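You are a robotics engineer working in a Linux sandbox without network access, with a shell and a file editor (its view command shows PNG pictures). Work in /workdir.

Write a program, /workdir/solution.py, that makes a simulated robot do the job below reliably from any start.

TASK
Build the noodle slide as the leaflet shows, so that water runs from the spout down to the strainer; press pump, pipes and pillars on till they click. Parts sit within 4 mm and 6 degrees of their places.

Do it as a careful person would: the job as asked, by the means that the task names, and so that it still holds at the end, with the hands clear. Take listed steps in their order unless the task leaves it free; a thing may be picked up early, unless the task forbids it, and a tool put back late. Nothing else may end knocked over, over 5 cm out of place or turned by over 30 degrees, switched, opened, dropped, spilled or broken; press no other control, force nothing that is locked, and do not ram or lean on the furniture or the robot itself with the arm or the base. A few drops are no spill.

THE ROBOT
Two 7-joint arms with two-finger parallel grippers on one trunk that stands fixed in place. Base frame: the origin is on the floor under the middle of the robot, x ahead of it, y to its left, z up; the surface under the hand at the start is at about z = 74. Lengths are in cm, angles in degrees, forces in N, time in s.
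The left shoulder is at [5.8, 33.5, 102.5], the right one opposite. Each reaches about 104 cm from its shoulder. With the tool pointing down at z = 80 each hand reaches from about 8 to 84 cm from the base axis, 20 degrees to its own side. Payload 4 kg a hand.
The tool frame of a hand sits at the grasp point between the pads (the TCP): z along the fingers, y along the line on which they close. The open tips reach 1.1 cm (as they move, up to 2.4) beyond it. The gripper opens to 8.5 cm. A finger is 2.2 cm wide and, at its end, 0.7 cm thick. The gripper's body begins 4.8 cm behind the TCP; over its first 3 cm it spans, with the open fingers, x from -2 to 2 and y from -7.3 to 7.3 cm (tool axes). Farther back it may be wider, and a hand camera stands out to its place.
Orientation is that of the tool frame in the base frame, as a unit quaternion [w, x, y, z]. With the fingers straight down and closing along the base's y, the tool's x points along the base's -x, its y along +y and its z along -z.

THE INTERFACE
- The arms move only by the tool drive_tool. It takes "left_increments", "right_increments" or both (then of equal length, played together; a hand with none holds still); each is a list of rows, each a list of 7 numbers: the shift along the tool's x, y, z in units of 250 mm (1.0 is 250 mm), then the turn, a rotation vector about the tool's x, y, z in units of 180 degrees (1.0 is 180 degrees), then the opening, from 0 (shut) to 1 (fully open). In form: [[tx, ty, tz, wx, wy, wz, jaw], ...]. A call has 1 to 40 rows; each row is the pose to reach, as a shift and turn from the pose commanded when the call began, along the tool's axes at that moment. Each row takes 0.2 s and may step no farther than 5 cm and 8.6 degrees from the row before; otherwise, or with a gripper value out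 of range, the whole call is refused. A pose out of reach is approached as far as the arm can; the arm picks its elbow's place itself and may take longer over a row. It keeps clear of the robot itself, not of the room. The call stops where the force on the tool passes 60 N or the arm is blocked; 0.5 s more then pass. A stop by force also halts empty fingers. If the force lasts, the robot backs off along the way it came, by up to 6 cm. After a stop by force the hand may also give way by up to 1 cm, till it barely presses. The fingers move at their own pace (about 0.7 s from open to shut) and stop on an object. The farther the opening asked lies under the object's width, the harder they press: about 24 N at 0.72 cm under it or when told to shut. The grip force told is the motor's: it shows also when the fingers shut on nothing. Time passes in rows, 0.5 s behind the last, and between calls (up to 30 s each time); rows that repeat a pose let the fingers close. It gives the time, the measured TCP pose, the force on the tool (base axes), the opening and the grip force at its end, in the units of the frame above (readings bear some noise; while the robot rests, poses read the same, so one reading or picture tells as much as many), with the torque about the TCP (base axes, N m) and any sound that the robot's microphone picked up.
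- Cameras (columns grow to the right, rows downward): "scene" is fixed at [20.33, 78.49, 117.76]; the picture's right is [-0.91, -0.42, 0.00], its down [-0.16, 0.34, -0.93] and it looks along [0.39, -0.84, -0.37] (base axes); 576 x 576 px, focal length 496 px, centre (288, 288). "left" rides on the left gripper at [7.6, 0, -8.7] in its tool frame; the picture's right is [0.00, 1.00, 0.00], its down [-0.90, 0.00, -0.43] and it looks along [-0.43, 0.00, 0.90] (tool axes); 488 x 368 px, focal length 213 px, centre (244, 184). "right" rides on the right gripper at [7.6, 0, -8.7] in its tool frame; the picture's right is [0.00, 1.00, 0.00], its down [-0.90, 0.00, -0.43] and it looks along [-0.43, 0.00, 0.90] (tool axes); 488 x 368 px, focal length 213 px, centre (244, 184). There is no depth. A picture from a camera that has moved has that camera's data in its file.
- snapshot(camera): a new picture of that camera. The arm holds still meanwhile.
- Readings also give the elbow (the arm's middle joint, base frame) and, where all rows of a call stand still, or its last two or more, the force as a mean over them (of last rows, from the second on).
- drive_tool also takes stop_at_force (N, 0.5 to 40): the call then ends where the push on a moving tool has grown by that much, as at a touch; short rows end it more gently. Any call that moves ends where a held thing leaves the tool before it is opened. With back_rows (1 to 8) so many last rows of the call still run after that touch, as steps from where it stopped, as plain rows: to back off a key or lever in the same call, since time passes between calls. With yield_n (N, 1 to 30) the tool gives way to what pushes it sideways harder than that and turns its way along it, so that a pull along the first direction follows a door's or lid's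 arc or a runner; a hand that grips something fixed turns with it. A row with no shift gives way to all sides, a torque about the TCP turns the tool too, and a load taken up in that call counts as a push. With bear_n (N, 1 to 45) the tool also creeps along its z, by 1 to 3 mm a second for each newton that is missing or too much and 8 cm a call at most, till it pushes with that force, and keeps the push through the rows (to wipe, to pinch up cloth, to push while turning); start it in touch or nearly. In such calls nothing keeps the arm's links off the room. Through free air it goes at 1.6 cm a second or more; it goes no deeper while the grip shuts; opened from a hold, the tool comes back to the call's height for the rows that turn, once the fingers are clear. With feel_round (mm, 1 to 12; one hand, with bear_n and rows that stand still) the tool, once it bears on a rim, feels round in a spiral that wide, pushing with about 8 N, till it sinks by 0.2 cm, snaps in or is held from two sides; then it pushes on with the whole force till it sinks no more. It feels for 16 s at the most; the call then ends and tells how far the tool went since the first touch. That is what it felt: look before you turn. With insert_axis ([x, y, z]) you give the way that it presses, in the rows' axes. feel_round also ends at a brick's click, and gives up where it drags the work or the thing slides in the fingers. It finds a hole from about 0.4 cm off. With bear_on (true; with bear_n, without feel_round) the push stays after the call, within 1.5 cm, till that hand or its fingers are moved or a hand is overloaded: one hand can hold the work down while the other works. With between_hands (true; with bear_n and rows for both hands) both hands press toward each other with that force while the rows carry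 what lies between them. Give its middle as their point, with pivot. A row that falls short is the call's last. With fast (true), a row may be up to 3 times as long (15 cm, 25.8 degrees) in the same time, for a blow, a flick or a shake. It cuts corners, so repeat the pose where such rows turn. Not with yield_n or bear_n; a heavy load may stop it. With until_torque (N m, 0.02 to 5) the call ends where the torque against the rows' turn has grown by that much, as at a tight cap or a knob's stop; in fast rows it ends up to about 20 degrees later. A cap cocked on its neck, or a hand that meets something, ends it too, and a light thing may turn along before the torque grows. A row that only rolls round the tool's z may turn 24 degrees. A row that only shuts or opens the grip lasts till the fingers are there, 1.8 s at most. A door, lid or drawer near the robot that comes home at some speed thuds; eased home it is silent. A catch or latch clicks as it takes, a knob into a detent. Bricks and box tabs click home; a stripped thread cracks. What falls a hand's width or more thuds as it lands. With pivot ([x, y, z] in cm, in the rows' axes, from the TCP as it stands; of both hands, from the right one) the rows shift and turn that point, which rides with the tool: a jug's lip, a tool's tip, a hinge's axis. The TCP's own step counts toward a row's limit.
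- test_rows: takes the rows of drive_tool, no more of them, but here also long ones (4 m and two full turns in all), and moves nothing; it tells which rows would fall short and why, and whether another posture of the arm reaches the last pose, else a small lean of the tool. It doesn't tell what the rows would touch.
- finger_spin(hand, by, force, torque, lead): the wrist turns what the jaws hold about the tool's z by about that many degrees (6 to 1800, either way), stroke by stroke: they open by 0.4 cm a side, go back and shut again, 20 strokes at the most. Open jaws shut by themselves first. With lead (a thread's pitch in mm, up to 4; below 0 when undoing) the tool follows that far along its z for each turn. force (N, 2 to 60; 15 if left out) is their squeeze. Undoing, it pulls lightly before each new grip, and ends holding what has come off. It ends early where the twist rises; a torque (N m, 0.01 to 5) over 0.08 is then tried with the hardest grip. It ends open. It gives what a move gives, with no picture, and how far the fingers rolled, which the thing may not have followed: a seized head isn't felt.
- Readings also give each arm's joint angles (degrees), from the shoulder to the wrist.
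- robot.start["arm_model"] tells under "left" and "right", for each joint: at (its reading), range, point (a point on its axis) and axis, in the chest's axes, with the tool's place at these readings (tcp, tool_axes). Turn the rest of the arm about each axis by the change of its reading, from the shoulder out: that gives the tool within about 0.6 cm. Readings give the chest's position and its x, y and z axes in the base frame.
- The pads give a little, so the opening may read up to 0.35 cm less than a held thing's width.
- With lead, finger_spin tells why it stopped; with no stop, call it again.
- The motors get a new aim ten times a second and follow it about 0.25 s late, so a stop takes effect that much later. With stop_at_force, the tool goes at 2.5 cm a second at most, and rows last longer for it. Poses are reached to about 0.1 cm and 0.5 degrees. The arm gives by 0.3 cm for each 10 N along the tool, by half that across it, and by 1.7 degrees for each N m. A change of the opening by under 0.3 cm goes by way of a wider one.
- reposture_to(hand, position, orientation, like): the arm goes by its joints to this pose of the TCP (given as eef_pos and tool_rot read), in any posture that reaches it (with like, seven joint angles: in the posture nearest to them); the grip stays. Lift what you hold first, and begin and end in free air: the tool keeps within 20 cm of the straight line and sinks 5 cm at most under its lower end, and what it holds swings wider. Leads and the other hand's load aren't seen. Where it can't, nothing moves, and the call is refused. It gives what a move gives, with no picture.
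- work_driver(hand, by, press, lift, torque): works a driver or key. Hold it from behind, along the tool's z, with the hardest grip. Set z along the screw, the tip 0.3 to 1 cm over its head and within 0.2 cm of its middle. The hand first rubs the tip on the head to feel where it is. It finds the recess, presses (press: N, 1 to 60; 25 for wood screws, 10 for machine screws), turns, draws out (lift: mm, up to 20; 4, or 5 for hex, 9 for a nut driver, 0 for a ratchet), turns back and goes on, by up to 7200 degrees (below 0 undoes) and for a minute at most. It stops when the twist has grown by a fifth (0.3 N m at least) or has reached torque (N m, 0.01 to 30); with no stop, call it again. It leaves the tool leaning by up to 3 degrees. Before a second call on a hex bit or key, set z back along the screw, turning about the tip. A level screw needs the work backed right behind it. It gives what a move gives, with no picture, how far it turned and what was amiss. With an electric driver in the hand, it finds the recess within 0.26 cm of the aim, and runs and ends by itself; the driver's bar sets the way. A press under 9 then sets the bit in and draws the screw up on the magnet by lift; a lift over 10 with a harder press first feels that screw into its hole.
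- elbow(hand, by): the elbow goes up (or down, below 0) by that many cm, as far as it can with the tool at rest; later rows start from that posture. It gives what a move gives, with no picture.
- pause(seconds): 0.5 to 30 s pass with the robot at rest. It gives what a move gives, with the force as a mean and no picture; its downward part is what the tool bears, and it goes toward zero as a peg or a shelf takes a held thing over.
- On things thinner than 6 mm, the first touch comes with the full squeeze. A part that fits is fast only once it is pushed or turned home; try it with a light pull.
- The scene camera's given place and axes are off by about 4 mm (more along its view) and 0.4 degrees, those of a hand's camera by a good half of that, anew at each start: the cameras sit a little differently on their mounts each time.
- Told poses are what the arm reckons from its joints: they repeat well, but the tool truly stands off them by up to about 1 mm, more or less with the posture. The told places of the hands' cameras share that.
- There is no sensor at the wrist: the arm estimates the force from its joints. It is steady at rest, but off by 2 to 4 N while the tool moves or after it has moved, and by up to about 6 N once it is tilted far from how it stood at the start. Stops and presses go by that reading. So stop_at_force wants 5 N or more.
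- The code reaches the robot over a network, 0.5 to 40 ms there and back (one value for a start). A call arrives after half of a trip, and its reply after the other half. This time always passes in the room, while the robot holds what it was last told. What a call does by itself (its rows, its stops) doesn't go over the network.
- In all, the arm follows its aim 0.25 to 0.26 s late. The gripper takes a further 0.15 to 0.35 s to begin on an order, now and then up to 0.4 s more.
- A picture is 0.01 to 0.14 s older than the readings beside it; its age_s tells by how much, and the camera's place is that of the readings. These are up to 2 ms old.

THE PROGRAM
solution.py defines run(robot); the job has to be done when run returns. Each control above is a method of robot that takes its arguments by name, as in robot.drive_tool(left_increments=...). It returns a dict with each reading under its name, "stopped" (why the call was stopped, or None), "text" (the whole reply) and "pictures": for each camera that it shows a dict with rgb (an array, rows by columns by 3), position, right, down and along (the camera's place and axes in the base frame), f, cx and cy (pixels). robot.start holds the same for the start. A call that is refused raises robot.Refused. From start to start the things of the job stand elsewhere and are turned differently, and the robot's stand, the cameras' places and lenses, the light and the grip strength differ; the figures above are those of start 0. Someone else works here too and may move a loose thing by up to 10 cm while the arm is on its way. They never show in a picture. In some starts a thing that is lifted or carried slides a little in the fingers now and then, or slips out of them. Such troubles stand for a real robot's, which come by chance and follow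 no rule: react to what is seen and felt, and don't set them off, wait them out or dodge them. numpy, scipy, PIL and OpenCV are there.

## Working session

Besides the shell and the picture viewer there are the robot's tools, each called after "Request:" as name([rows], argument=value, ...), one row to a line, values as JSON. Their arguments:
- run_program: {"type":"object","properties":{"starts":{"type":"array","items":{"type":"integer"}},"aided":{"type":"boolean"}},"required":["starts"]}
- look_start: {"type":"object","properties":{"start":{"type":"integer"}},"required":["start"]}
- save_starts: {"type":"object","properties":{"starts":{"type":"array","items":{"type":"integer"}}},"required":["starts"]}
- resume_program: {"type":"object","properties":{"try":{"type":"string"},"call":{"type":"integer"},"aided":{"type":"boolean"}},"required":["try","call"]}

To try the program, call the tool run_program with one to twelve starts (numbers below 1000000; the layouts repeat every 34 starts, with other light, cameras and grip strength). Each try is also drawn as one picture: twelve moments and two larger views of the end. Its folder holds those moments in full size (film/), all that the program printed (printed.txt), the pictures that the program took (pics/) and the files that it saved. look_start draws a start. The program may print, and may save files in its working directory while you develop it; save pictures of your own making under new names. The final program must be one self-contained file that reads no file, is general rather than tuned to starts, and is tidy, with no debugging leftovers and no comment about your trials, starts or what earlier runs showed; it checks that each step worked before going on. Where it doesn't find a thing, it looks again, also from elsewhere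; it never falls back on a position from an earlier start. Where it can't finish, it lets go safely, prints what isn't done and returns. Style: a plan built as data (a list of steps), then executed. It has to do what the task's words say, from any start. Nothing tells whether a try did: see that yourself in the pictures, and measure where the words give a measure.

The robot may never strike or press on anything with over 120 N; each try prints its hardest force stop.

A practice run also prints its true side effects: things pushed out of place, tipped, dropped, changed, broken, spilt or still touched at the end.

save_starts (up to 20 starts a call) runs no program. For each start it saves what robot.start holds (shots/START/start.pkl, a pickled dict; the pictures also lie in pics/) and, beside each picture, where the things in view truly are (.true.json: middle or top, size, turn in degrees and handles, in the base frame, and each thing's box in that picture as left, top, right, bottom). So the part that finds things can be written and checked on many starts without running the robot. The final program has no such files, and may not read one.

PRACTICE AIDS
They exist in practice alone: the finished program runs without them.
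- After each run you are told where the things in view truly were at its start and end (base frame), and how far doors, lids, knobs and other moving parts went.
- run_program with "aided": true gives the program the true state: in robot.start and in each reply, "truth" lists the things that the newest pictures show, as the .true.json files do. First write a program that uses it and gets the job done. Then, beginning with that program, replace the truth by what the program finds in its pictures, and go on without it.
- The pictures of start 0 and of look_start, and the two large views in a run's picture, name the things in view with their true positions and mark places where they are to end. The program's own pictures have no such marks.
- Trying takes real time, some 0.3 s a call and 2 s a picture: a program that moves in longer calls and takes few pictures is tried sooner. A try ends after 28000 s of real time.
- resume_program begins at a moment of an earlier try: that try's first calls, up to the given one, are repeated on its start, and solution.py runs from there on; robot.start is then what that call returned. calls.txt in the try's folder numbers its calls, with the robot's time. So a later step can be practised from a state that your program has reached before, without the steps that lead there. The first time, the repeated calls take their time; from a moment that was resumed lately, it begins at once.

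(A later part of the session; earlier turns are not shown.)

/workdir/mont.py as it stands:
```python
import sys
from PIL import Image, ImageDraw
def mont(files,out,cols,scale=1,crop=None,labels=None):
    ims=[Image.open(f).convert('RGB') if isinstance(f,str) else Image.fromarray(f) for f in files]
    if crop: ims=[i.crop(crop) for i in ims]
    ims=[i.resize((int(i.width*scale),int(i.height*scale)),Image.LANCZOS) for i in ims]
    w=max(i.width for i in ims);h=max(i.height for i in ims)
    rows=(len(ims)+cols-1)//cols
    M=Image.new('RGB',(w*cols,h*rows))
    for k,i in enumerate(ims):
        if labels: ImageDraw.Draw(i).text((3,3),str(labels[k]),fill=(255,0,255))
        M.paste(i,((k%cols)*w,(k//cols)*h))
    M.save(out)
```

```bash
cd /workdir; cat dev/p7_plan.py; cat t76.py t77.py t78.py mk28.py
```

```text
# ---------------------------------------------------------------- choosing grips and ways

# pose: of the tool, in the part's frame; firm: fit for pressing.
Grip = namedtuple("Grip", "cost pose width opening firm")
Transfer = namedtuple("Transfer", "cost arm part grip pick_spin place_spin")
APPROACH, NEAR = 7.0, 18.0
SIDE_PITCHES = (42, 48, 54, 66, 72, 78, 90, 102, 114, 126, 132, 138)
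BITES = (1.6, 1.1, 0.7, 0.35, 0)
DRAG_PITCHES = (0, 12, -12, 24, -24, 36, -36, 48, -48)


def clearance(boxes, pose, points):
    """The least distance, up to 4 cm, from boxes at a pose to the points."""
    local = (points - np.float32(pose[:3, 3])) @ np.float32(pose[:3, :3])
    local = local[((local > boxes[:, 0].min(0) - 4) & (local < boxes[:, 1].max(0) + 4)).all(1)]
    gaps = np.maximum(np.maximum(boxes[:, :1] - local, local - boxes[:, 1:]), 0)
    return np.sqrt(np.sum(gaps ** 2, 2).min(initial=16.0))


def lowest(boxes, pose):
    return pose[2, 3] + np.minimum(boxes[:, 0] * pose[2, :3], boxes[:, 1] * pose[2, :3]).sum(1).min()


def backed(pose, by=APPROACH):
    return pose @ shift(z=-by)


def upright_grips(kind):
    """(cost, pose, width, firm) of the grips from above, straight or leaning."""
    yaws = {CHUTE: (0, 180), SPOUT: (0, 15, -15, 30, -30, 180, 165, 195, 150, 210)}.get(kind, (0,))
    ways = [(0, 0)]
    if kind is CHUTE:
        ways += [(roll, 0) for roll in (8, -8, 16, -16)] + [(0, along) for along in (2, -2, 4, -4, 6.5, -6.5)]
    for yaw, pitch, (roll, along) in itertools.product(yaws, range(-48, 49, 6), ways):
        yield (abs(pitch) / 12 + abs(wrapped(yaw, 180)) / 60 + abs(roll) / 4 + abs(along),
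               shift(along, 0, kind.height - 0.07 * along) @ turn(z=yaw) @ turn(y=pitch) @ turn(x=roll) @ DOWN,
               kind.width, abs(along) <= 2)


def span(points, rim):
    """The width of what lies between the pads, a rim of theirs left out; points are given from the finger tips."""
    x, y, z = points.T
    return 2 * np.abs(y[(np.abs(x) < 1.1 - rim) & (np.abs(y) < FULLY_OPEN / 2) & (z < -rim)]).max(initial=0)


@functools.cache
def side_grips(kind):
    """The same from the side, for a fallen part: the finger tips reach past its axis by a bite.

    A chute or a spout is taken at its socket, with the pads before and behind it; a chute's is flat there.
    """
    points, top, ways = kind.mesh.points, kind.mesh.high[2], []
    yaws, heights = (0,), [0.9, *np.linspace(4.3, top - 1.9, int(top / 3.3) + 1)] if top > 5 else [0.9, 1.6, 0.5 * top]
    if kind.period == 360:
        yaws, heights = (90, 270), (0.1, 0.4, 0.7)
    for yaw, height, pitch, sign, bite in itertools.product(yaws, heights, SIDE_PITCHES, (1, -1), BITES):
        tips = shift(z=height) @ turn(z=yaw) @ turn(y=sign * pitch) @ DOWN @ shift(z=bite - 0.9 * (kind is CHUTE))
        width, firmly = (span(apply(inverse(tips), points), rim) for rim in (0, 0.3))
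        pose = backed(tips, finger_tip(width))
        if (bite + 1.1 * abs(np.cos(np.radians(pitch))) > 0.65 and max(width - 0.3, 1) < firmly and width < 7.9
                and clearance(hand_boxes(width + 0.6), pose, points) > 0.15):
            ways.append((abs(pitch - 46) / 12 + abs(height - 0.6 * top) / 2 + 2 * (1.6 - bite), pose, width, False))
    return ways


def grips(part, whim):
    """The ways to hold a part, the plainest first; whim shuffles them for another try."""
    random = np.random.default_rng(whim)
    ways = upright_grips(part.kind)
    if not is_upright(part.pose):
        ways = [(cost, pose, width, False) for cost, pose, width, _ in ways]
    if is_fallen(part.pose):
        ways = side_grips(part.kind) + ways
    return sorted((Grip(cost + 2 * (1.5 - spare) + whim * random.random(), pose, width,
                        min(width + spare, FULLY_OPEN), firm)
                   for cost, pose, width, firm in ways for spare in (1.5, 0.7)), key=lambda grip: grip.cost)


def strain(arm, pose):
    """How awkward the pose is for the arm; infinite where it is out of reach."""
    if pose[2, 2] > -np.cos(np.radians(57)) or pose[1, 3] * arm.side < -28:
        return np.inf
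    stretch, bend, roll, droop, front = arm.posture(pose)
    if not (SHORTEST_STRETCH < stretch <= LONGEST_STRETCH and bend < SHARPEST_BEND and abs(roll) < 148
            and droop > 10 and front - APPROACH * pose[0, 2] > 22):
        return np.inf
    return (max(0, abs(roll) - 110) / 30 + abs(roll) / 400 + max(0, 25 - droop) / 8
            + max(0, stretch - 70) / 2 + max(0, 40 - stretch) / 5)


def crowding(arm, pose, boxes, ground, points):
    """How tight the hand's way to the pose is; infinite where it would touch something."""
    gap = 4.0 if lowest(boxes, pose) > ground + 0.25 else 0.0
    way = [backed(pose, by) for by in (0, 2, 4.5, APPROACH)] + [shift(z=z) @ backed(pose) for z in (4, 9, 15)]
    for step in way + [shift(z=z) @ pose for z in (3, 7)]:
        if gap < 0.25:
            return np.inf
        gap = min(gap, clearance(boxes, arm.leaned(step), points))
    return 3 * max(0, 1.6 - gap) ** 2 if gap >= 0.25 else np.inf


def best_spin(scene, arm, kind, pose, grip, points, limit=np.inf):
    """(cost, spin): the best way to have the hand at the grip on a part at this pose."""
    ground = TABLE + FLOOR * scene.in_basin(pose[:3, 3])
    boxes = grip_boxes(grip.opening, grip.width)
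    near = points[np.linalg.norm(points[:, :2] - pose[:2, 3], axis=1) < 36]
    choice = limit, None
    for cost, spin in sorted((strain(arm, pose @ turn(z=spin) @ grip.pose), spin) for spin in kind.spins):
        if cost >= choice[0]:
            break
        cost += crowding(arm, pose @ turn(z=spin) @ grip.pose, boxes, ground, near)
        if cost < choice[0]:
            choice = cost, spin
    return choice


def plan_transfer(scene, arms, parts, goal, whim=0, firm=True, ways=None):
    """The easiest way to bring one of the parts to the goal in one grip, or None. ways narrows the grips and arms."""
    choice, limit = None, np.inf
    for part in parts:
        if scene.is_taken(part, goal):
            continue
        points = scene.points(part)
        for grip, arm in ways or itertools.product(grips(part, whim), arms):
            room = limit - grip.cost
            if room <= 0:
                break
            strains = (strain(arm, goal @ turn(z=spin) @ grip.pose) for spin in part.kind.spins)
            if (firm and not grip.firm) or min(strains) >= room:
                continue
            pick, pick_spin = best_spin(scene, arm, part.kind, part.pose, grip, points, room)
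            if pick_spin is not None:
                place, place_spin = best_spin(scene, arm, part.kind, goal, grip, points, room - pick)
                if place_spin is not None:
                    limit = grip.cost + pick + place
                    choice = Transfer(limit, arm, part, grip, pick_spin, place_spin)
    return choice


def takings(scene, arms, part, whim):
    """The grips and arms with which the part can be taken where it is."""
    points = scene.points(part)
    return [(grip, arm) for grip, arm in itertools.product(grips(part, whim), arms)
            if best_spin(scene, arm, part.kind, part.pose, grip, points)[1] is not None]


def turnings(kind, rest, place):
    """The pose rest at the place, turned by the yaws that make a difference."""
    return placings(rest, place[None], range(0, (kind.period or 1) if is_upright(rest) else 360, 45))


def stations(scene, part, rest):
    """Poses like rest in which the part could be set on free table, the roomiest first."""
    points = scene.points(part)
    places = lattice(scene.table[0] + (-17, 7), scene.table[1] + (-44, 44), 3.0, TABLE)
    places = places[~scene.in_basin(places)]
    room = cKDTree(points[:, :2]).query(places[:, :2])[0]
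    places = places[np.argsort(np.abs(places[:, 1]) / 20 - np.minimum(room, 11))]
    while len(places):
        for pose in turnings(part.kind, rest, places[0]):
            if clearance(part.kind.mesh.box, pose, points) > 2.5:
                yield pose
        places = places[np.linalg.norm(places - places[0], axis=1) > 7]


def plan_return(scene, arm):
    """Where the held part is set down: where it stood, else on free table, upright if the hold allows."""
    part, grip = arm.held, Grip(0, inverse(arm.hold), arm.width, arm.opening, False)
    points, hanging = scene.points(part), grounded(part.kind.mesh, DOWN @ arm.hold)
    home = [arm.source] if is_upright(arm.source) and not scene.in_basin(arm.source[:3, 3]) else []
    for pose in itertools.chain(home, stations(scene, part, np.eye(4)), stations(scene, part, hanging)):
        spin = best_spin(scene, arm, part.kind, pose, grip, points)[1]
        if spin is not None:
            return pose @ turn(z=spin)
    return arm.source


def plan_detour(scene, arms, parts, goal, whim):
    """(transfer, station) that sets one of the parts down where it is easier to take, else a neighbour aside, or None.

    A fallen part is stood up, or first laid so that it can be stood up.
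    """
    def gap(point):
        return min(np.linalg.norm(point - place) for place in [goal[:3, 3]] + [part.middle() for part in parts])

    def helps(mover, station):
        home, mover.pose = mover.pose, scene.settled(mover.kind, station)
        if mover in parts and is_fallen(station):
            ways, place = takings(scene, arms, mover, 0), scene.ground(mover.kind, station)[:3, 3]
            onward = ways and any(plan_transfer(scene, arms, [mover], pose, firm=False, ways=ways)
                                  for release in mover.kind.releases for pose in turnings(mover.kind, release, place))
        else:
            onward = plan_transfer(scene, arms, parts, goal, firm=is_upright(parts[0].pose))
        mover.pose = home
        return onward

    neighbours = sorted((other for other in scene.loose() if other.pose is not None and other not in parts
                         and gap(other.middle()) < NEAR), key=lambda other: gap(other.middle()) - other.middle()[2])
    fallback = None
    for mover in parts + neighbours:
        ways = takings(scene, arms, mover, whim)
        rests = mover.kind.releases + mover.kind.sides if is_fallen(mover.pose) else [np.eye(4)]
        for station in itertools.chain(*(itertools.islice(stations(scene, mover, rest), 64) for rest in rests if ways)):
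            if mover not in parts and gap(mover.middle(station)) < NEAR + 2:
                continue
            transfer = plan_transfer(scene, arms, [mover], station, firm=False, ways=ways)
            if transfer and helps(mover, station):
                return transfer, station
            if transfer and (mover not in parts or lean(mover.pose) - lean(station) > 45):
                fallback = fallback or (transfer, station)
                if mover not in parts:
                    break
    return fallback


def plan_drag(scene, arms, part, whim):
    """(arm, pose, stroke) with which shut fingers bring a fallen part nearer to where it can be taken, or None.

    They shove it from behind; a flat-sided part may also be drawn by pressing on its back.
    """
    points, home, boxes, mesh = scene.points(part), part.pose, hand_boxes(0), part.kind.mesh
    body = apply(home, mesh.points)
    centre, ground = body.mean(0), body[:, 2].min()
    core = apply(home, mesh.middle + (mesh.points - mesh.middle) * (1 - 1.4 / (mesh.high - mesh.low)))
    obstacles = cKDTree(points[points[:, 2] > ground + 0.3])
    points = points[np.linalg.norm(points[:, :2] - centre[:2], axis=1) < 40]
    backs = [(x, y, body[np.linalg.norm(body[:, :2] - (x, y), axis=1) < 1.3, 2].max() - 0.9)
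             for x, y, _ in (centre, apply(home, 0.9 * UP), apply(home, 0.7 * mesh.high[2] * UP)) if part.kind.period]

    def room(stroke):
        return obstacles.query(core + stroke, distance_upper_bound=3.0)[0].min(initial=3.0)

    def behind(stroke):
        way = unit(stroke)
        in_line = body[np.abs(np.cross(body - centre, way)[:, 2]) < 1.2] - centre
        x, y, _ = centre + way * ((in_line @ way).min() - 1.6)
        return [(x, y, ground + 0.9)]

    def drags(stroke, touches):
        for tips, pitch, yaw, arm in itertools.product(touches, DRAG_PITCHES, range(0, 360, 30), arms):
            pose = backed(shift(*tips) @ turn(z=yaw) @ turn(y=pitch) @ DOWN, finger_tip(0))
            path = [shift(*stroke * share) @ pose for share in (0, 1, 0.5)]
            if all(strain(arm, step) < 4 and crowding(arm, step, boxes, ground, points) < np.inf for step in path):
                yield arm, pose, stroke

    def helps(stroke):
        part.pose = shift(*stroke) @ home
        ways, part.pose = takings(scene, arms, part, 0), home
        return len(ways) > 3

    random, fallback = np.random.default_rng(whim), None
    strokes = [apply(turn(z=yaw), (length, 0, 0)) for yaw in range(0, 360, 20) for length in (3.5, 6.5)]
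    strokes = [stroke for stroke in strokes if min(map(room, np.linspace(0, stroke, 9))) > 0.7 * min(room(0), 1.0)]
    strokes.sort(key=lambda stroke: 0.1 * stroke[0] - room(stroke) + 0.5 * whim * random.random())
    for stroke, touches in [(stroke, behind(stroke)) for stroke in strokes] + [(stroke, backs) for stroke in strokes]:
        drag = next(drags(stroke, touches), None)
        if drag and helps(stroke):
            return drag
        fallback = fallback or drag
    return fallback


def plan_way(arm, goal, opening, points):
    """Three legs to the goal: up, across at the least height that is clear, and down."""
    bodies, floor = [(hand_boxes(max(opening, arm.width)), np.eye(4))], TABLE + 22
    if arm.held:
        bodies, floor = bodies + [(arm.held.kind.mesh.box, arm.hold)], TABLE
    for height in np.arange(max(min(arm.tool[2, 3], goal[2, 3]), floor), 126, 2.0):
        start, end = (shift(z=max(height - pose[2, 3], 0)) @ pose for pose in (arm.eased(), goal))
        across = [arm.leaned(start)] + arm.swing(start, end)
        dense = [across[0]] + [pose for a, b in zip(across, across[1:]) for pose in between(a, b, 2.3)]
        if all(clearance(boxes, pose @ offset, points) > 2.4 and lowest(boxes, pose @ offset) > TABLE + 2
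               for pose in dense for boxes, offset in bodies):
            up, down = ([arm.leaned(pose) for pose in between(a, b, 3.0) if distance(a, b) > 0]
                        for a, b in ((arm.tool, start), (end, goal)))
            return up, across[1:], down
    raise Setback("there is no clear way")
# holds in recorded runs: false alarms of the wide search, and recovery from a wrong belief
from dv import *
import re,collections
rng=np.random.default_rng(1);B=best;last=[]
def best(m):
    r=B(m);last.append(r);return r
import dv;dv.best=best
for run in sys.argv[1:]:
    tr=open(f'runs/{run}/trace.txt').read();calls=[int(c) for c in re.findall(r'\[(\d+)\]\s+check_hold',tr)]
    P,_=run_pictures(run,keep=lambda k:k in calls)
    for p in P:
        c=[(np.linalg.norm(t['centre']-p.tool[:3,3]),t) for t in p.truth if t['name'] in NAMES]
        if not c: continue
        d,t=min(c,key=lambda v:v[0])
        if d>8 or t['tilt']>2: continue
        k,pose=truepose(t);kind=KIND[k];t0=time.time()
        m=matched_in_hand(kind,pose,p);sw=last[-1];dt=time.time()-t0
        a=rng.uniform(20,60)*rng.choice((-1,1));dz=rng.uniform(0,1.3)
        wrong=p.tool@turned_about(shift(z=-dz)@inverse(p.tool)@pose,(0,0,1.4),(0,a,0))
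        w=matched_in_hand(kind,wrong,p)
        print(run,p.call,k,f'q{m.quality:.2f} e{m.edges:.2f} d{distance(m.pose,pose):.2f} a{lean(m.pose):.0f} | swung {sw.quality:.2f} a{lean(sw.pose):.0f} d{distance(sw.pose,pose):.2f}','ALARM' if m is sw else '',f'| from {a:.0f}: q{w.quality:.2f} e{w.edges:.2f} d{distance(w.pose,pose):.2f} a{lean(w.pose):.0f}','MISS' if distance(w.pose,pose)>.5 or lean(w.pose)>6 else '',f'{dt:.1f}s',flush=True)
# spout yaw: truth vs belief through the last step
from dv import *
import re
for d in sorted(sum((glob.glob(f'runs/{p}*') for p in sys.argv[1:]),[])):
    run=d[5:];tr=open(d+'/trace.txt').read().split('\n');L=pickle.load(open(d+'/rec.pkl','rb'))
    def ty(c):
        for k in range(c,max(c-3,0),-1):
            for t in L[k][2].get('truth') or []:
                if 'spout' in t['name']: return t['yaw']
    out=[]
    for l in tr:
        m=re.match(r'\[(\d+)\]\s+relocate ->\s+spout<.*yaw([-\d.]+)',l)
        if m and ty(int(m[1])) is not None: out.append(f'loc {wrapped(float(m[2])-ty(int(m[1]))):.0f} ({ty(int(m[1]))})')
        m=re.match(r'\[(\d+)\]\s+misfit -> \(\(([\d.]+) ([\d.]+) <\[[^\]]* (9[56][.\d]*)\s*\] yaw([-\d.]+)',l)
        if m: out.append(f'| q{m[2]} e{m[3]} saw {m[5]} true {ty(int(m[1]))}')
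    print(run,*out)
from dv import *
ims=[]
for a in sys.argv[1:]:
    run,r=a.split(':');lo,hi=map(int,r.split('-'));L=load(run);print(run);row=[]
    for k in range(lo,hi+1):
        n,kw,rep=L[k]
        for t in rep.get('truth') or []:
            if 'spout' in t['name'] and n=='snapshot':
                h=kw['camera'];p=Picture(rep['pictures'][h],3.2,np.zeros(6));print('  ',k,t['centre'],t['yaw'],t['tilt'],'tool yaw %.1f'%heading(p.tool@DOWN),'rel %.1f'%wrapped(t['yaw']-heading(p.tool@DOWN)),p.tool[:3,3].round(2));row.append(cv2.resize(p.rgb[60:330,170:320].astype(np.uint8),None,fx=2,fy=2))
    ims.append(np.hstack((row+[row[0]*0]*5)[:5]))
cv2.imwrite('v/a.png',np.vstack(ims)[...,::-1])
from off import *
import subprocess
o=Off('045_start28');m,basin,leaf=pickle.load(open('m28.pkl','rb'));subprocess.run('./mk.sh')
p=o.pic(392,3.2);src=shift(36.92,25.42,74)@turn(z=-72);hold=inverse(p.tool)@src
A=lambda v:'np.array('+repr(np.asarray(v).tolist())+')'
open('solution.py','a').write(f'''
def _run(robot):
    robot.start = {{**robot.pause(seconds=.5), 'pictures': {{h: robot.snapshot(camera=h)['pictures'][h] for h in ('left', 'right')}}}}
    b = Builder(robot); L, R = b.arms; sc = b.scene = Scene()
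    L.mount[:], R.mount[:] = {A(m['left'])}, {A(m['right'])}; L.gains, R.gains = np.float32({A(o.gains['left'])}), np.float32({A(o.gains['right'])})
    sc.set_basin({A(basin)}); sc.leaflet = {A(leaf)}; b.calibrated = True; b.surveys = 1
    for st in PLAN[:-1]: sc.loose(st.kind)[0].step = st
    sc.set_basin(sc.basin); sp = sc.loose()[0]; R.opening = 4.7
    if R.width < 4:
        R.closed, R.held, R.hold, R.source, R.girth = True, sp, {A(hold)}, {A(src)}, 3.2; sp.pose = R.source
        try: print(b.seat(R, PLAN[-1], 0))
        except Setback as e: print(e)
    else: sp.dropped = True
    b.build(); b.withdraw(); print(sc.undone())
''')
```

```bash
cd /workdir; cat dev/p3_sight.py; cat dev/p5_arm.py
```

```text
# ---------------------------------------------------------------- the hand's shape

CAMERA = shift(7.57, 0, -8.69) @ turn(y=-25.52) @ turn(z=90)
FULLY_OPEN = 8.5


def finger_tip(opening):
    """How far the finger tips reach beyond the TCP."""
    return np.sqrt(5.715 ** 2 - (opening / 2 - 0.6) ** 2) - 3.3


def finger_boxes(opening):
    """Both fingers as boxes (low corner, high corner) in the tool frame."""
    half, tip = opening / 2, finger_tip(opening)
    finger = [((-1.1, half, tip - 3.8), (1.1, half + 0.75, tip)),
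              ((-1.15, half + 0.7, tip - 3.8), (1.15, half + 1.3, tip - 0.6)),
              ((-1.6, half + 0.3, tip - 5.6), (1.6, half + 2.0, tip - 3.8)),
              ((-1.0, half + 1.0, tip - 6.0), (1.0, half + 3.4, tip - 4.2)),
              ((-2.0, min(half, 2.0) + 0.1, -9.5), (2.0, half + 1.0, tip - 5.6)),
              ((-1.0, 2.0, -9.5), (1.0, 7.3, tip - 6.0))]
    mirrored = [((low[0], -high[1], low[2]), (high[0], -low[1], high[2])) for low, high in finger]
    return np.array(finger + mirrored + [((-2.0, -4.3, -9.5), (2.0, 4.3, -4.8))])


def hand_boxes(opening):
    """The fingers, the wrist and the cameras on it."""
    return np.concatenate([finger_boxes(opening), [((-5.6, -2.0, -11.8), (-3.0, 2.0, -8.0)),
                                                   ((-3.9, -3.9, -36.0), (3.9, 3.9, -9.4)),
                                                   ((3.5, -1.6, -12.5), (10.0, 1.6, -8.2)),
                                                   ((3.5, -4.6, -19.0), (8.0, 4.6, -12.8))]])


def grip_boxes(opening, width):
    """The hand with the room that its pads sweep as they close to the width."""
    tip = finger_tip(opening)
    return np.concatenate([hand_boxes(opening), [((-1.1, y, tip - 3.8), (1.1, y + (opening - width) / 2, tip))
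                                                 for y in (-opening / 2, width / 2)]])


# ---------------------------------------------------------------- pictures

WOOD_TINT = np.array([1.0, 0.92, 0.73])
ANY = (-9, -8, 400, 401)

# Hue, saturation and value of each colour, each as: none, full, full, none.
SHADES = {
    DARK: (ANY, (-1, 0, 0.5, 0.8), (-1, 0, 0.35, 0.6)),
    WHITE: (ANY, (-1, 0, 0.13, 0.25), (0.35, 0.55, 2, 3)),
    RED: ((-30, -15, 14, 24), (0.25, 0.45, 2, 3), (0.04, 0.1, 2, 3)),
    YELLOW: ((30, 37, 57, 64), (0.42, 0.62, 2, 3), (0.15, 0.3, 2, 3)),
    BLUE: ((195, 208, 235, 255), (0.15, 0.35, 2, 3), (0.12, 0.25, 2, 3)),
    CYAN: ((172, 186, 208, 218), (0.2, 0.4, 2, 3), (0.12, 0.25, 2, 3)),
    GREEN: ((62, 78, 130, 155), (0.15, 0.35, 2, 3), (0.04, 0.1, 2, 3)),
    LIME: ((50, 60, 85, 105), (0.06, 0.16, 0.7, 0.9), (0.15, 0.3, 2, 3)),
    BROWN: ((12, 22, 34, 40), (0.35, 0.5, 2, 3), (0.08, 0.16, 2, 3)),
    TAN: ((30, 36, 50, 58), (0.28, 0.42, 0.7, 0.85), (0.15, 0.3, 2, 3)),
    PALE: ((28, 35, 58, 68), (0.05, 0.15, 0.6, 0.75), (0.3, 0.45, 2, 3)),
    SCARLET: ((-30, -15, 14, 24), (0.2, 0.35, 2, 3), (0.22, 0.4, 2, 3)),
}


class Picture:
    """A hand camera's picture. mount is the camera's error of place; it is shared and refined later."""

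    def __init__(self, shot, opening, mount, gains=None):
        self.rgb = np.asarray(shot["rgb"], np.float32)
        self.height, self.width = self.rgb.shape[:2]
        self.focal, self.centre = shot["f"], np.array([shot["cx"], shot["cy"]]) - 0.5
        self.told = np.eye(4)
        self.told[:3] = np.transpose([shot[key] for key in ("right", "down", "along", "position")])
        self.told[:3, :3] = Rotation.from_matrix(self.told[:3, :3]).as_matrix()
        self.tool, self.mount = self.told @ inverse(CAMERA), mount
        fingers = [list(itertools.product(*zip(*box))) for box in finger_boxes(opening)]
        self.free = 1 - self.covered(apply(self.tool, fingers))
        self.free[[0, 1, -2, -1]] = self.free[:, [0, 1, -2, -1]] = 0
        self.gains = self.table_gains() if gains is None else gains

        smooth = cv2.GaussianBlur(self.rgb, (0, 0), 0.6)
        clipped = np.clip((smooth.min(2, keepdims=True) - 235) / 15, 0, 1)
        balanced = smooth * (self.gains + clipped * (1 - self.gains))
        red, green, blue = cv2.split(balanced)
        self.tones = cv2.merge([(red + green + blue) / 3, 1.3 * (red - green), (red + green) / 2 - blue])
        hue, saturation, value = cv2.split(cv2.cvtColor(balanced / 255, cv2.COLOR_RGB2HSV))
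        channels = wrapped(hue - 120) + 120, saturation, value
        shades = [np.prod([np.interp(c, band, (0, 1, 1, 0)) for c, band in zip(channels, SHADES[colour])], 0)
                  for colour in sorted(SHADES)]
        slopes = np.sum(np.square(np.gradient(self.tones, axis=(0, 1))), (0, 3))
        self.shades = np.float32(shades + [cv2.GaussianBlur(slopes / (slopes + 6 ** 2), (0, 0), 1.5)])
        # Pale wood differs from the table only in being lighter or yellower than what is round it.
        ground = cv2.morphologyEx(self.tones, cv2.MORPH_OPEN, np.ones((19, 19), np.uint8))
        self.shades[PALE] *= np.maximum(np.interp(self.tones[..., 0] / (ground[..., 0] + 1), (1.05, 1.2), (0, 1)),
                                        np.interp(self.tones[..., 2] - ground[..., 2], (12, 25), (0, 1)))
        self.glare = np.float32(np.interp(value, (0.84, 0.95), (0, 0.55)) * (saturation < 0.4))

    @property
    def pose(self):
        return self.told @ twist(self.mount)

    def pixels(self, points):
        """Where points given in the camera's frame show."""
        return points[..., :2] / np.maximum(points[..., 2:], 0.5) * self.focal + self.centre

    def project(self, points):
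        return self.pixels(apply(inverse(self.pose), points))

    def covered(self, bodies):
        """The pixels behind convex bodies, each given by its corners."""
        mask = np.zeros((self.height, self.width), np.uint8)
        for corners in bodies:
            cv2.fillConvexPoly(mask, cv2.convexHull(self.project(corners).round().astype(np.int32)), 1)
        return cv2.dilate(mask, np.ones((3, 3), np.uint8))

    def table_gains(self):
        """The white balance that gives the table its known tint."""
        pixels = self.project(lattice((40, 75), (-50, 40), 1.0, TABLE))
        colours = self.sample(self.rgb, pixels[self.shows(pixels)])
        colours = colours[(colours.min(1) > 90) & (colours.max(1) < 252) & (colours[:, 0] > 1.08 * colours[:, 2])]
        gains = WOOD_TINT / np.median([WOOD_TINT, *(colours / colours[:, 1:2])], 0)
        return np.float32(np.clip(gains / gains[1], 0.85, 1.15))

    def sample(self, image, pixels):
        flat = pixels.reshape(-1, 2).astype(np.float32)
        padded = np.resize(flat, (-(-len(flat) // 1024) * 1024, 2)).reshape(-1, 1024, 2)
        values = cv2.remap(image, padded, None, cv2.INTER_LINEAR).reshape(-1, *image.shape[2:])
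        return values[:len(flat)].reshape(pixels.shape[:-1] + image.shape[2:])

    def cells(self, pixels):
        """Rows and columns; what lies outside the picture falls on its border."""
        return (np.clip(pixels[..., 1] + 0.5, 0, self.height - 1).astype(int),
                np.clip(pixels[..., 0] + 0.5, 0, self.width - 1).astype(int))

    def shows(self, pixels):
        return self.free[self.cells(pixels)] > 0

    def shade(self, colours, pixels):
        """How well each pixel matches its colour, from 0 to 1."""
        return self.shades[(colours, *self.cells(pixels))]


def first_hits(rays, corners):
    """For rays from the origin: the multiple of each that first meets a triangle, and which."""
    a, b, c = corners.transpose(1, 0, 2)
    edges = np.stack([np.cross(b, c), np.cross(c, a), np.cross(a, b)]).astype(np.float32)
    shares = rays.astype(np.float32) @ edges.transpose(0, 2, 1)
    within = (shares.min(0) >= 0) | (shares.max(0) <= 0)
    with np.errstate(divide="ignore", invalid="ignore"):
        depths = np.sum(a * edges[0], 1).astype(np.float32) / shares.sum(0)
    depths = np.where(within & (depths > 0), depths, np.inf)
    return depths.min(1), depths.argmin(1)


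def unhidden(points, solids):
    """Which points no solid hides; points and the solids' poses are in the camera's frame."""
    seen = points[:, 2] > 2
    ranges = np.linalg.norm(points, axis=1)
    for mesh, view in solids:
        middle = apply(view, mesh.middle)
        near = seen & (np.linalg.norm(np.cross(points, middle), axis=1) < mesh.radius * ranges)
        if near.any():
            depths = first_hits(points[near], apply(view, mesh.corners))[0]
            seen[near] = depths > 1 - 0.15 / ranges[near]
    return seen


def in_view(picture, solids):
    back = inverse(picture.pose)
    return [(mesh, back @ pose) for mesh, pose in solids]


# ---------------------------------------------------------------- fitting meshes to edges

def outline(picture, mesh, view, others=(), spacing=3.0):
    """Points on the mesh's visible edges, their normals in the picture, and the colours behind and
    before each along its normal (-1 for the background)."""
    eye = inverse(view)[:3, 3]
    facing = np.sum((eye - mesh.corners[:, 0]) * mesh.normals, 1)[mesh.sides] > 0
    drawn = np.flatnonzero((facing[:, 0] != facing[:, 1]) | (mesh.creases & facing.any(1)))
    drawn = drawn[(apply(view, mesh.ends[drawn])[..., 2] > 2).all(1)]
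    pixels = picture.pixels(apply(view, mesh.ends[drawn]))
    spans = pixels[:, 1] - pixels[:, 0]
    normals = unit(spans[:, ::-1] * (1, -1))
    colours = np.full((len(drawn), 2), -1)
    for faces, faced in zip(mesh.sides[drawn].T, facing[drawn].T):
        before = np.sum((picture.pixels(apply(view, mesh.corners[faces].mean(1))) - pixels[:, 0]) * normals, 1) > 0
        colours[faced, before[faced].astype(int)] = mesh.colours[faces[faced]]

    marks = np.concatenate([[0], np.cumsum(np.minimum(np.linalg.norm(spans, axis=1), 600))])
    along = np.arange(spacing / 2, marks[-1], spacing)
    edge = np.searchsorted(marks, along) - 1
    share = ((along - marks[edge]) / np.diff(marks)[edge])[:, None]
    points = mesh.ends[drawn[edge], 0] * (1 - share) + mesh.ends[drawn[edge], 1] * share
    seen = np.flatnonzero(picture.shows(picture.pixels(apply(view, points))))
    seen = seen[unhidden(apply(view, points[seen]), [(mesh, view), *others])]
    return points[seen], normals[edge[seen]], colours[edge[seen]]


def edge_matches(picture, mesh, view, reach, others=()):
    """For points on the mesh's edges: the nearest fitting edge in the picture, and its strength (0 to 1)."""
    points, normals, colours = outline(picture, mesh, view, others)
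    if not len(points):
        return points, normals, np.zeros(0), np.zeros(0)
    pixels = picture.pixels(apply(view, points))
    steps = np.arange(-reach - 1.25, reach + 1.3, 0.5)
    lines = pixels[:, None] + steps[:, None] * normals[:, None]
    beside = normals[:, None, ::-1] * (1, -1)
    tones = sum(picture.sample(picture.tones, lines + k * beside) for k in (-1, 0, 1)) / 3
    slopes = np.linalg.norm(tones[:, 3:] - tones[:, :-3], axis=2)
    before, here, after = slopes[:, :-2], slopes[:, 1:-1], slopes[:, 2:]
    places = steps[1:-4] + 0.75
    spots = pixels[:, None] + places[:, None] * normals[:, None]

    agreement = ((here >= before) & (here > after) & picture.shows(spots)).astype(float)
    for own, way in zip(colours.T, (-2.0, 2.0)):
        shade = picture.shade(np.where(own < 0, colours.max(1), own)[:, None], spots + way * normals[:, None])
        agreement *= np.where(own[:, None] < 0, 1 - 0.6 * shade, 0.4 + 0.6 * shade)
    merit = agreement * here / (here + 40) * np.exp(-0.7 * (places / reach) ** 2)
    pick = np.arange(len(points)), merit.argmax(1)
    curvature = np.minimum(before[pick] - 2 * here[pick] + after[pick], -1e-3)
    offsets = places[pick[1]] + 0.25 * (before[pick] - after[pick]) / curvature
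    strength = agreement[pick] * here[pick] ** 2 / (here[pick] ** 2 + 15 ** 2)
    return points, normals, np.sum(pixels * normals, 1) + np.clip(offsets, -reach - 1, reach + 1), strength


def fit(mesh, pictures, views_of, spread, others=(), reaches=(4, 2.5, 1.5)):
    """Finds the numbers x for which the mesh, seen from views_of(x), lies on the pictures' edges.

    spread tells how far from zero each number is expected. Returns x and the share of the
    mesh's edges that the pictures confirm.
    """
    spread = np.asarray(spread, float)
    x, support = np.zeros(len(spread)), 0.0
    blockers = [in_view(picture, others) for picture in pictures]
    for reach in reaches:
        matches = [edge_matches(picture, mesh, view, reach, blocking)
                   for picture, view, blocking in zip(pictures, views_of(x), blockers)]
        strength = np.concatenate([match[3] for match in matches])
        if len(strength) < 12:
            return x, 0.0

        def misses(x):
            return np.concatenate([np.sum(picture.pixels(apply(view, points)) * normals, 1) - found for picture, view,
                                   (points, normals, found, _) in zip(pictures, views_of(x), matches)])

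        miss = misses(x)
        slopes = np.transpose([(misses(x + step) - miss) * 100 for step in np.diag(spread / 100)])
        for scale in (0.6 * reach, 0.4 * reach, 0.3 * reach, 0.3 * reach):
            weighted = slopes.T * strength / (1 + (miss / scale) ** 2) / (4 * scale ** 2)
            step = np.linalg.solve(weighted @ slopes + np.eye(len(x)), -weighted @ miss - x / spread)
            x, miss = x + step * spread, miss + slopes @ step
        support = np.mean(strength * np.exp(-(miss / 1.2) ** 2))
    return x, support


def fit_with_jumps(mesh, pictures, views_of, spread, jumps, others=()):
    """Like fit, but where it fits clearly better, some of the numbers may have jumped by a few times jumps."""
    x, support = fit(mesh, pictures, views_of, spread, others)
    for _ in range(2):
        trials = []
        for jump, times in itertools.product(np.diag(jumps)[np.nonzero(jumps)], (-2.5, -1, 1, 2.5)):
            more, agreed = fit(mesh, pictures, lambda more: views_of(x + times * jump + more), spread + jump, others)
            trials.append((agreed, x + times * jump + more))
        agreed, jumped = max(trials, key=lambda trial: trial[0])
        if agreed < support + 0.05:
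            break
        x, support = jumped, agreed
    return x, support


# ---------------------------------------------------------------- an arm

HAND_LENGTH, UPPER_ARM, FOREARM = 30.95, 42.08, 31.43
SHORTEST_STRETCH, LONGEST_STRETCH, SHARPEST_BEND = 30.0, 72.0, 110.0
PLAIN_POSTURE = [-32, 7, 0, 94, 0, 80, 6]
DOWN = turn(y=180)

# stretch: from shoulder to wrist; bend and roll: of the wrist; droop: how far the hand points below
# the forearm's line; front: how far the wrist is before the robot.
Posture = namedtuple("Posture", "stretch bend roll droop front")


class Setback(Exception):
    """A step didn't go as planned."""


def between(a, b, pitch=4.6, angle=8.0):
    """Evenly spaced poses from just after a to b."""
    vector = rotation_vector(inverse(a) @ b)
    count = int(max(distance(a, b) / pitch, np.linalg.norm(vector) / angle)) + 1
    return [shift(*(b - a)[:3, 3] * k / count) @ a @ turn(*vector * k / count) for k in range(1, count + 1)]


def righted(pose, share):
    """The tool's pose with a share of its lean taken out."""
    return turned_about(pose, pose[:3, 3], unit(np.cross(UP, pose[:3, 2])) * lean(pose @ DOWN) * share)


class Arm:
    def __init__(self, robot, name):
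        self.robot, self.name = robot, name
        self.side = 1 if name == "left" else -1
        self.shoulder = np.array([5.8, 33.5 * self.side, 102.5])
        self.note(robot.start)
        self.opening, self.closed = FULLY_OPEN, False
        self.heard = ""
        self.held, self.hold, self.source, self.girth = None, None, None, 0.0
        self.mount = np.zeros(6)
        self.gains = Picture(robot.start["pictures"][name], self.width, self.mount).gains

    def note(self, reply):
        position, quaternion, width, joints = (np.array(reply[f"{self.name}_{what}"], float)
                                               for what in ("eef_pos", "tool_rot", "grip_width", "joint angles"))
        self.tool = shift(*position)
        self.tool[:3, :3] = Rotation.from_quat(np.roll(quaternion, -1)).as_matrix()
        self.width, self.joints = float(np.clip(width, 0, FULLY_OPEN)), joints

    def look(self):
        shot = self.robot.snapshot(camera=self.name)["pictures"][self.name]
        picture = Picture(shot, self.width, self.mount, self.gains)
        self.tool = picture.tool
        return picture

    def is_empty(self):
        return not self.held or self.width < self.girth - 0.8

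    def check_grip(self):
        if self.held and self.is_empty():
            raise Setback(f"the {self.held.kind.name} slipped out of the fingers")

    def posture(self, pose):
        """How the arm has the tool at the pose, with the elbow up."""
        wrist = pose[:3, 3] - HAND_LENGTH * pose[:3, 2]
        stretch, way = np.linalg.norm(wrist - self.shoulder), unit(wrist - self.shoulder)
        up = unit(UP - way[2] * way)
        slope = np.arccos(np.clip((FOREARM ** 2 - UPPER_ARM ** 2 + stretch ** 2) / (2 * FOREARM * stretch), -1, 1))
        x, y, z = (np.cos(slope) * way - np.sin(slope) * up) @ pose[:3, :3]
        below = -(np.sin(slope) * way + np.cos(slope) * up) @ pose[:3, 2]
        return Posture(stretch, *np.degrees([np.arccos(z), -np.arctan2(y, x), np.arcsin(below)]), wrist[0])

    def leaned(self, pose):
        """The pose, leaned about the TCP as far as the arm's length and the wrist's bend ask."""
        axis = unit(np.cross(pose[:3, 2], pose[:3, 3] - self.shoulder))
        for angle in np.arange(0, 45, 0.5):
            trial = turned_about(pose, pose[:3, 3], axis * angle)
            posture = self.posture(trial)
            if posture.stretch <= LONGEST_STRETCH and posture.bend <= SHARPEST_BEND:
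                break
        return trial

    def swing(self, a, b):
        """Poses from a to b, turning the way round that the wrist's roll allows. The tool is righted
        on the way where that keeps the wrist off the body, or bent: a straight one may flip over."""
        short = heading(b @ inverse(a))
        ways = []
        for yaw, righting in itertools.product((short, short - np.copysign(360, short)), (0, 1)):
            tilt = rotation_vector(inverse(a) @ turn(z=-yaw) @ b)
            count = int(max(distance(a, b) / 4.4, np.hypot(yaw, np.linalg.norm(tilt)) / 7.5)) + 1
            poses = [righted(shift(*(b - a)[:3, 3] * k) @ turned_about(a, a[:3, 3], (0, 0, yaw * k)) @ turn(*tilt * k),
                             righting * np.sin(np.pi * k)) for k in np.linspace(0, 1, count + 1)]
            postures = [self.posture(pose) for pose in poses]
            rolls = [self.roll()] + [posture.roll + 180 * self.is_flipped() for posture in postures]
            winding = max(abs(np.unwrap(rolls, period=360)[-1]), 150)
            straits = sum(max(20 - posture.droop, 0) + 2 * max(23 - posture.front, 0) for posture in postures)
            ways.append((winding + 0.15 * abs(yaw) + min(straits, 40) + 5 * righting + 0.01 * straits, poses[1:]))
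        return [self.leaned(pose) for pose in min(ways, key=lambda way: way[0])[1]]

    def roll(self):
        return self.joints[6] * self.side

    def eased(self):
        """The tool's pose, rolled back if the wrist's roll is at its limit."""
        return self.tool @ turn(z=-np.copysign(60, self.roll()) if abs(self.roll()) > 172 else 0)

    def drive(self, poses, **options):
        """Moves the tool through the poses. Returns why it stopped early, or None."""
        while poses:
            start, rows = self.tool, []
            steps = between(start, poses[0]) + poses[1:]
            poses = steps[:1] + [pose for a, b in zip(steps, steps[1:]) for pose in between(a, b)]
            while poses and len(rows) < 40 and not (rows and np.linalg.norm(rows[-1][3:6]) > 0.9):
                step = inverse(start) @ poses.pop(0)
                rows.append([*(step[:3, 3] / 25).tolist(), *(rotation_vector(step) / 180).tolist(),
                             0.0 if self.closed else float(self.opening / FULLY_OPEN)])
            try:
                reply = self.robot.drive_tool(**{f"{self.name}_increments": rows}, **options)
            except self.robot.Refused as refusal:
                raise Setback(f"a move was refused: {refusal}")
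            self.note(reply)
            self.heard += str(reply.get("heard") or "")
            if reply["stopped"]:
                return str(reply["stopped"])
        return None

    def move(self, poses):
        """A move through free air, which has to arrive."""
        if not poses:
            return
        stopped = self.drive(list(poses))
        self.check_grip()
        if stopped:
            raise Setback(f"the {self.name} hand stopped: {stopped}")
        if distance(self.tool, poses[-1]) > 1.5 or angle_between(self.tool, poses[-1]) > 5:
            raise Setback(f"the {self.name} hand fell short of its aim")

    def bear(self, force, stroke=None, **options):
        """Presses straight down, at rest or along a stroke."""
        poses = [self.tool] * 8 if stroke is None else between(self.tool, shift(*stroke) @ self.tool, 0.3)
        self.drive(poses, bear_n=force, insert_axis=(-self.tool[2, :3]).tolist(), **options)
        self.check_grip()

    def is_flipped(self):
        return bool(self.joints[5] < 0)

    def is_wound(self):
        """Passing the elbow round the shoulder's upright axis winds that joint toward its limit."""
        return abs(self.joints[2]) > 60 or self.joints[1] < -5 or self.is_flipped()

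    def unwind(self):
        """Takes the plain posture. A flipped wrist has to straighten for that, so the hand ends raised."""
        pose = self.tool @ turned_about(np.eye(4), -HAND_LENGTH * UP, (0, 55 * self.is_flipped(), 0))
        quaternion = np.roll(Rotation.from_matrix(pose[:3, :3]).as_quat(), 1)
        try:
            self.note(self.robot.reposture_to(hand=self.name, position=pose[:3, 3].tolist(),
                                              orientation=quaternion.tolist(), like=PLAIN_POSTURE))
        except self.robot.Refused:
            print(f"the {self.name} arm keeps its posture")

    def shut(self):
        self.closed = True
        self.drive([self.tool] * 3)

    def open(self):
        """Back to the opening that the fingers had before they shut."""
        self.closed = False
        self.drive([self.tool] * 3)


def camera_pose(target, yaw, slant, gap):
    """The tool pose from which the camera, gap away, has the target in clear view.

    The tool closes along y turned by yaw. With no slant the target lies straight below the camera.
    """
    pose = turn(z=yaw) @ turn(y=15 - slant) @ DOWN
    ray = apply(turn(z=yaw) @ turn(y=-slant), -UP)
    return shift(*target - gap * ray - (pose @ CAMERA)[:3, 3]) @ pose
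```

```bash
cd /workdir; cat dv.py; ls runs | sed 's/_start.*//' | sort | uniq -c | tail -20; grep -n "hold" runs/044_start153/trace.txt | tail -8; grep -n "hold" runs/047_start28/trace.txt | tail; nproc
```

```text
import pickle,json,glob,sys,time
from mont import *
def lib(*names):
    return ''.join(open(f'/workdir/dev/{n}.py').read() for n in names)
exec(compile(lib('p1_shapes','p2_kit','p3_sight','p4_search','p5_arm','p6_scene','p7_plan'),'lib','exec'))
def tool_of(read,h):
    q=read[h+'_tool_rot'];T=np.eye(4);T[:3,:3]=Rotation.from_quat([q[1],q[2],q[3],q[0]]).as_matrix();T[:3,3]=read[h+'_eef_pos'];return T
def mkpic(l,mount,gains=None):
    return Picture(l['pic'],l['read'][l['cam']+'_grip_width'],mount[l['cam']],gains and gains[l['cam']])
def overlay(pic,solids,scale=3,crop=None,pad=14,free=True):
    im=cv2.resize(np.clip(pic.rgb,0,255).astype(np.uint8),None,fx=scale,fy=scale,interpolation=cv2.INTER_CUBIC)
    vs=[(m,inverse(pic.pose)@T) for m,T in solids];allp=[]
    for m,v in vs:
        pts,n,_=outline(pic,m,v,(),2.0)
        if not len(pts): continue
        P=apply(v,pts);px=pic.pixels(P)
        ok=unhidden(P,vs)&(pic.shows(px)|(not free));allp.append(px[ok])
        for u in px[ok]: cv2.circle(im,tuple(int(k) for k in (u+.5)*scale*16-8),10,(255,0,255),-1,cv2.LINE_AA,4)
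    if free:
        cs,_=cv2.findContours(cv2.resize(pic.free,None,fx=scale,fy=scale,interpolation=cv2.INTER_NEAREST),cv2.RETR_LIST,cv2.CHAIN_APPROX_NONE);cv2.drawContours(im,cs,-1,(0,255,255),1)
    if crop is True and allp and len(allp[0]):
        a=allp[0];lo=np.maximum(a.min(0)-pad,0)*scale;hi=(a.max(0)+pad)*scale
        im=im[int(lo[1]):int(hi[1]),int(lo[0]):int(hi[0])]
    elif crop and crop is not True: im=im[crop[1]*scale:crop[3]*scale,crop[0]*scale:crop[2]*scale]
    return im.copy()
MESH=dict(pump=PUMP,sleeve=SLEEVE,pot=POT,strainer=STRAINER,green=GREEN_PIPE,brown=BROWN_PIPE,red=RED_PILLAR,yellow=YELLOW_PILLAR,blue=BLUE_PILLAR,white=WHITE_PILLAR,chute=CHUTE,spout=SPOUT);KIND=dict(MESH);MESH={k:v.mesh for k,v in KIND.items()}
NAMES={'green chute':'chute','blue filter sleeve':'sleeve','water spout':'spout','noodle strainer':'strainer','red relish pot':'pot','red pillar':'red','yellow pillar':'yellow','blue pillar':'blue','white pillar':'white','little white pump':'pump','long green pipe':'green','short brown pipe':'brown'}
def truepose(t):
    k=NAMES[t['name']];m=MESH[k]
    return k,shift(t['centre'][0],t['centre'][1],t['foot_top_z'][0])@turn(z=t['yaw'])@shift(-m.middle[0],0,0)
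def start_truth(i):
    T={}
    for c in ['scene','right','left']:
        for t in json.load(open(f'/workdir/shots/{i}/pics/000_{c}.true.json'))['things']: T[(t['name'],tuple(t['centre']))]=t
    return [truepose(t) for t in T.values() if t['name'] in NAMES]
def render_labels(pic,solids,step=1):
    lab=np.full((pic.height,pic.width),-1);dep=np.full(lab.shape,np.inf);who=np.full(lab.shape,-1)
    for k,(m,T) in enumerate(solids):
        v=inverse(pic.pose)@T;P=apply(v,m.vertices)
        if (P[:,2]<1).any(): continue
        px=pic.pixels(P);lo=np.maximum(np.floor(px.min(0)),0).astype(int);hi=np.minimum(np.ceil(px.max(0))+1,(pic.width,pic.height)).astype(int)
        if (hi<=lo).any(): continue
        X,Y=np.meshgrid(np.arange(lo[0],hi[0]),np.arange(lo[1],hi[1]));X=X.ravel();Y=Y.ravel();C=apply(v,m.corners)
        front=np.sum(C[:,0]*(m.normals@v[:3,:3].T),1)<0;C=C[front];col=m.colours[front]
        for a in range(0,len(X),8000):
            x,y=X[a:a+8000],Y[a:a+8000]
            d,f=first_hits(np.stack([(x-pic.centre[0])/pic.focal,(y-pic.centre[1])/pic.focal,x*0+1.],1),C)
            ok=d<dep[y,x];dep[y[ok],x[ok]]=d[ok];lab[y[ok],x[ok]]=col[f[ok]];who[y[ok],x[ok]]=k
    return lab,who

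PAL=np.array([(40,40,60),(255,255,255),(255,0,0),(255,255,0),(0,0,255),(0,220,255),(0,160,0),(170,255,120),(130,60,0),(230,150,60),(255,200,255)],float)
def classes(pic):
    k=pic.shades.argmax(0);w=pic.shades.max(0)[...,None]
    return (PAL[k]*w+np.array([128,128,128])*(1-w)).astype(np.uint8)*pic.free[...,None]

def unpack(rep):
    rep=dict(rep)
    if rep.get('pictures'): rep['pictures']={c:{**p,'rgb':cv2.imdecode(np.frombuffer(p['rgb'],np.uint8),1)} for c,p in rep['pictures'].items()}
    return rep
def load(run):
    return [(n,kw,unpack(r)) for n,kw,r in pickle.load(open(f'/workdir/runs/{run}/rec.pkl','rb'))]
def run_mount(run):
    import re,os
    f=f'/workdir/runs/{run}/trace.txt'
    if not os.path.exists(f): return None
    l=[l for l in open(f) if 'calibrate' in l][-1];a=re.findall(r'\[([^\]]*)\]',l)[-2:]
    return {h:np.array(v.split(),float) for h,v in zip(('left','right'),a)}
def run_pictures(run,mount=None,keep=lambda k:True):
    mount=mount or run_mount(run)
    L=load(run);s=L[0][2];mount=mount or {h:np.zeros(6) for h in('left','right')}
    w={h:s[h+'_grip_width'] for h in mount};g={h:Picture(s['pictures'][h],w[h],mount[h]).gains for h in mount};out=[]
    for k,(n,kw,r) in enumerate(L):
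        for h in mount: w[h]=r.get(h+'_grip_width',w[h])
        if n=='snapshot' and keep(k):
            h=kw['camera'];p=Picture(r['pictures'][h],min(w[h],8.5),mount[h],g[h]);p.hand=h;p.w=w[h];p.call=k;p.truth=r.get('truth');out.append(p)
    return out,mount

def fit_on_table(mesh, pose, pictures, others, reaches=(4, 2.5, 1.5), spread=(0.6, 0.6, 10)):
    backs = [inverse(picture.pose) for picture in pictures]
    x, support = fit(mesh, pictures, lambda x: backs @ slid(pose, x), spread, others, reaches)
    return slid(pose, x), support
def truths(P):
    T={}
    for p in P:
        for t in p.truth:
            if t['name'] in NAMES: T[(t['name'],tuple(np.round(t['centre'])))]=(*truepose(t),t)
    return list(T.values())
      8 023
      1 029
      6 030
      6 031
      5 032
     12 033
      4 034
      1 035
      1 036
      6 037
      1 038
      1 039
      8 040
      1 041
      1 042
      6 043
     12 044
     10 045
      1 046
      1 047
172:[339]     pick ->  w4.39 hold <[-0.02 -0.   -0.08] yaw0.2 lean0.4> 13s
173:[343]     check_hold -> ([-0.02 -0.03  0.04 -0.01 -0.96 -0.01] 0.45)
184:[358]     pick ->  w1.77 hold <[ 0.07 -0.08  0.15] yaw-0.2 lean0.3> 17s
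185:[362]     check_hold -> ([ 0.02  0.    0.02 -0.02 -0.53  0.01] 0.37)
195:[377]     pick ->  w3.2 hold <[-0.02  0.06  0.01] yaw0.5 lean0.3> 16s
196:[381]     check_hold -> ([ 0.02 -0.01 -0.01 -0.02 -0.2  -0.74] 0.27)
219:[413]     pick ->  w3.2 hold <[ 0.01 -0.05 -0.06] yaw1.1 lean0.4> 34s
220:[417]     check_hold -> ([-0.02  0.01  0.05 -0.   -0.07  0.03] 0.54)
2:[11]     check_hold -> ([-0.02 -0.    0.02  0.01 -0.37  0.01] 0.64)
21:[44]     pick ->  w3.19 hold <[ 0.04  0.05 -0.02] yaw0.6 lean0.2> 51s
22:[48]     check_hold -> ([-0.01  0.01  0.01  0.02 -0.28  0.1 ] 0.31)
2
```

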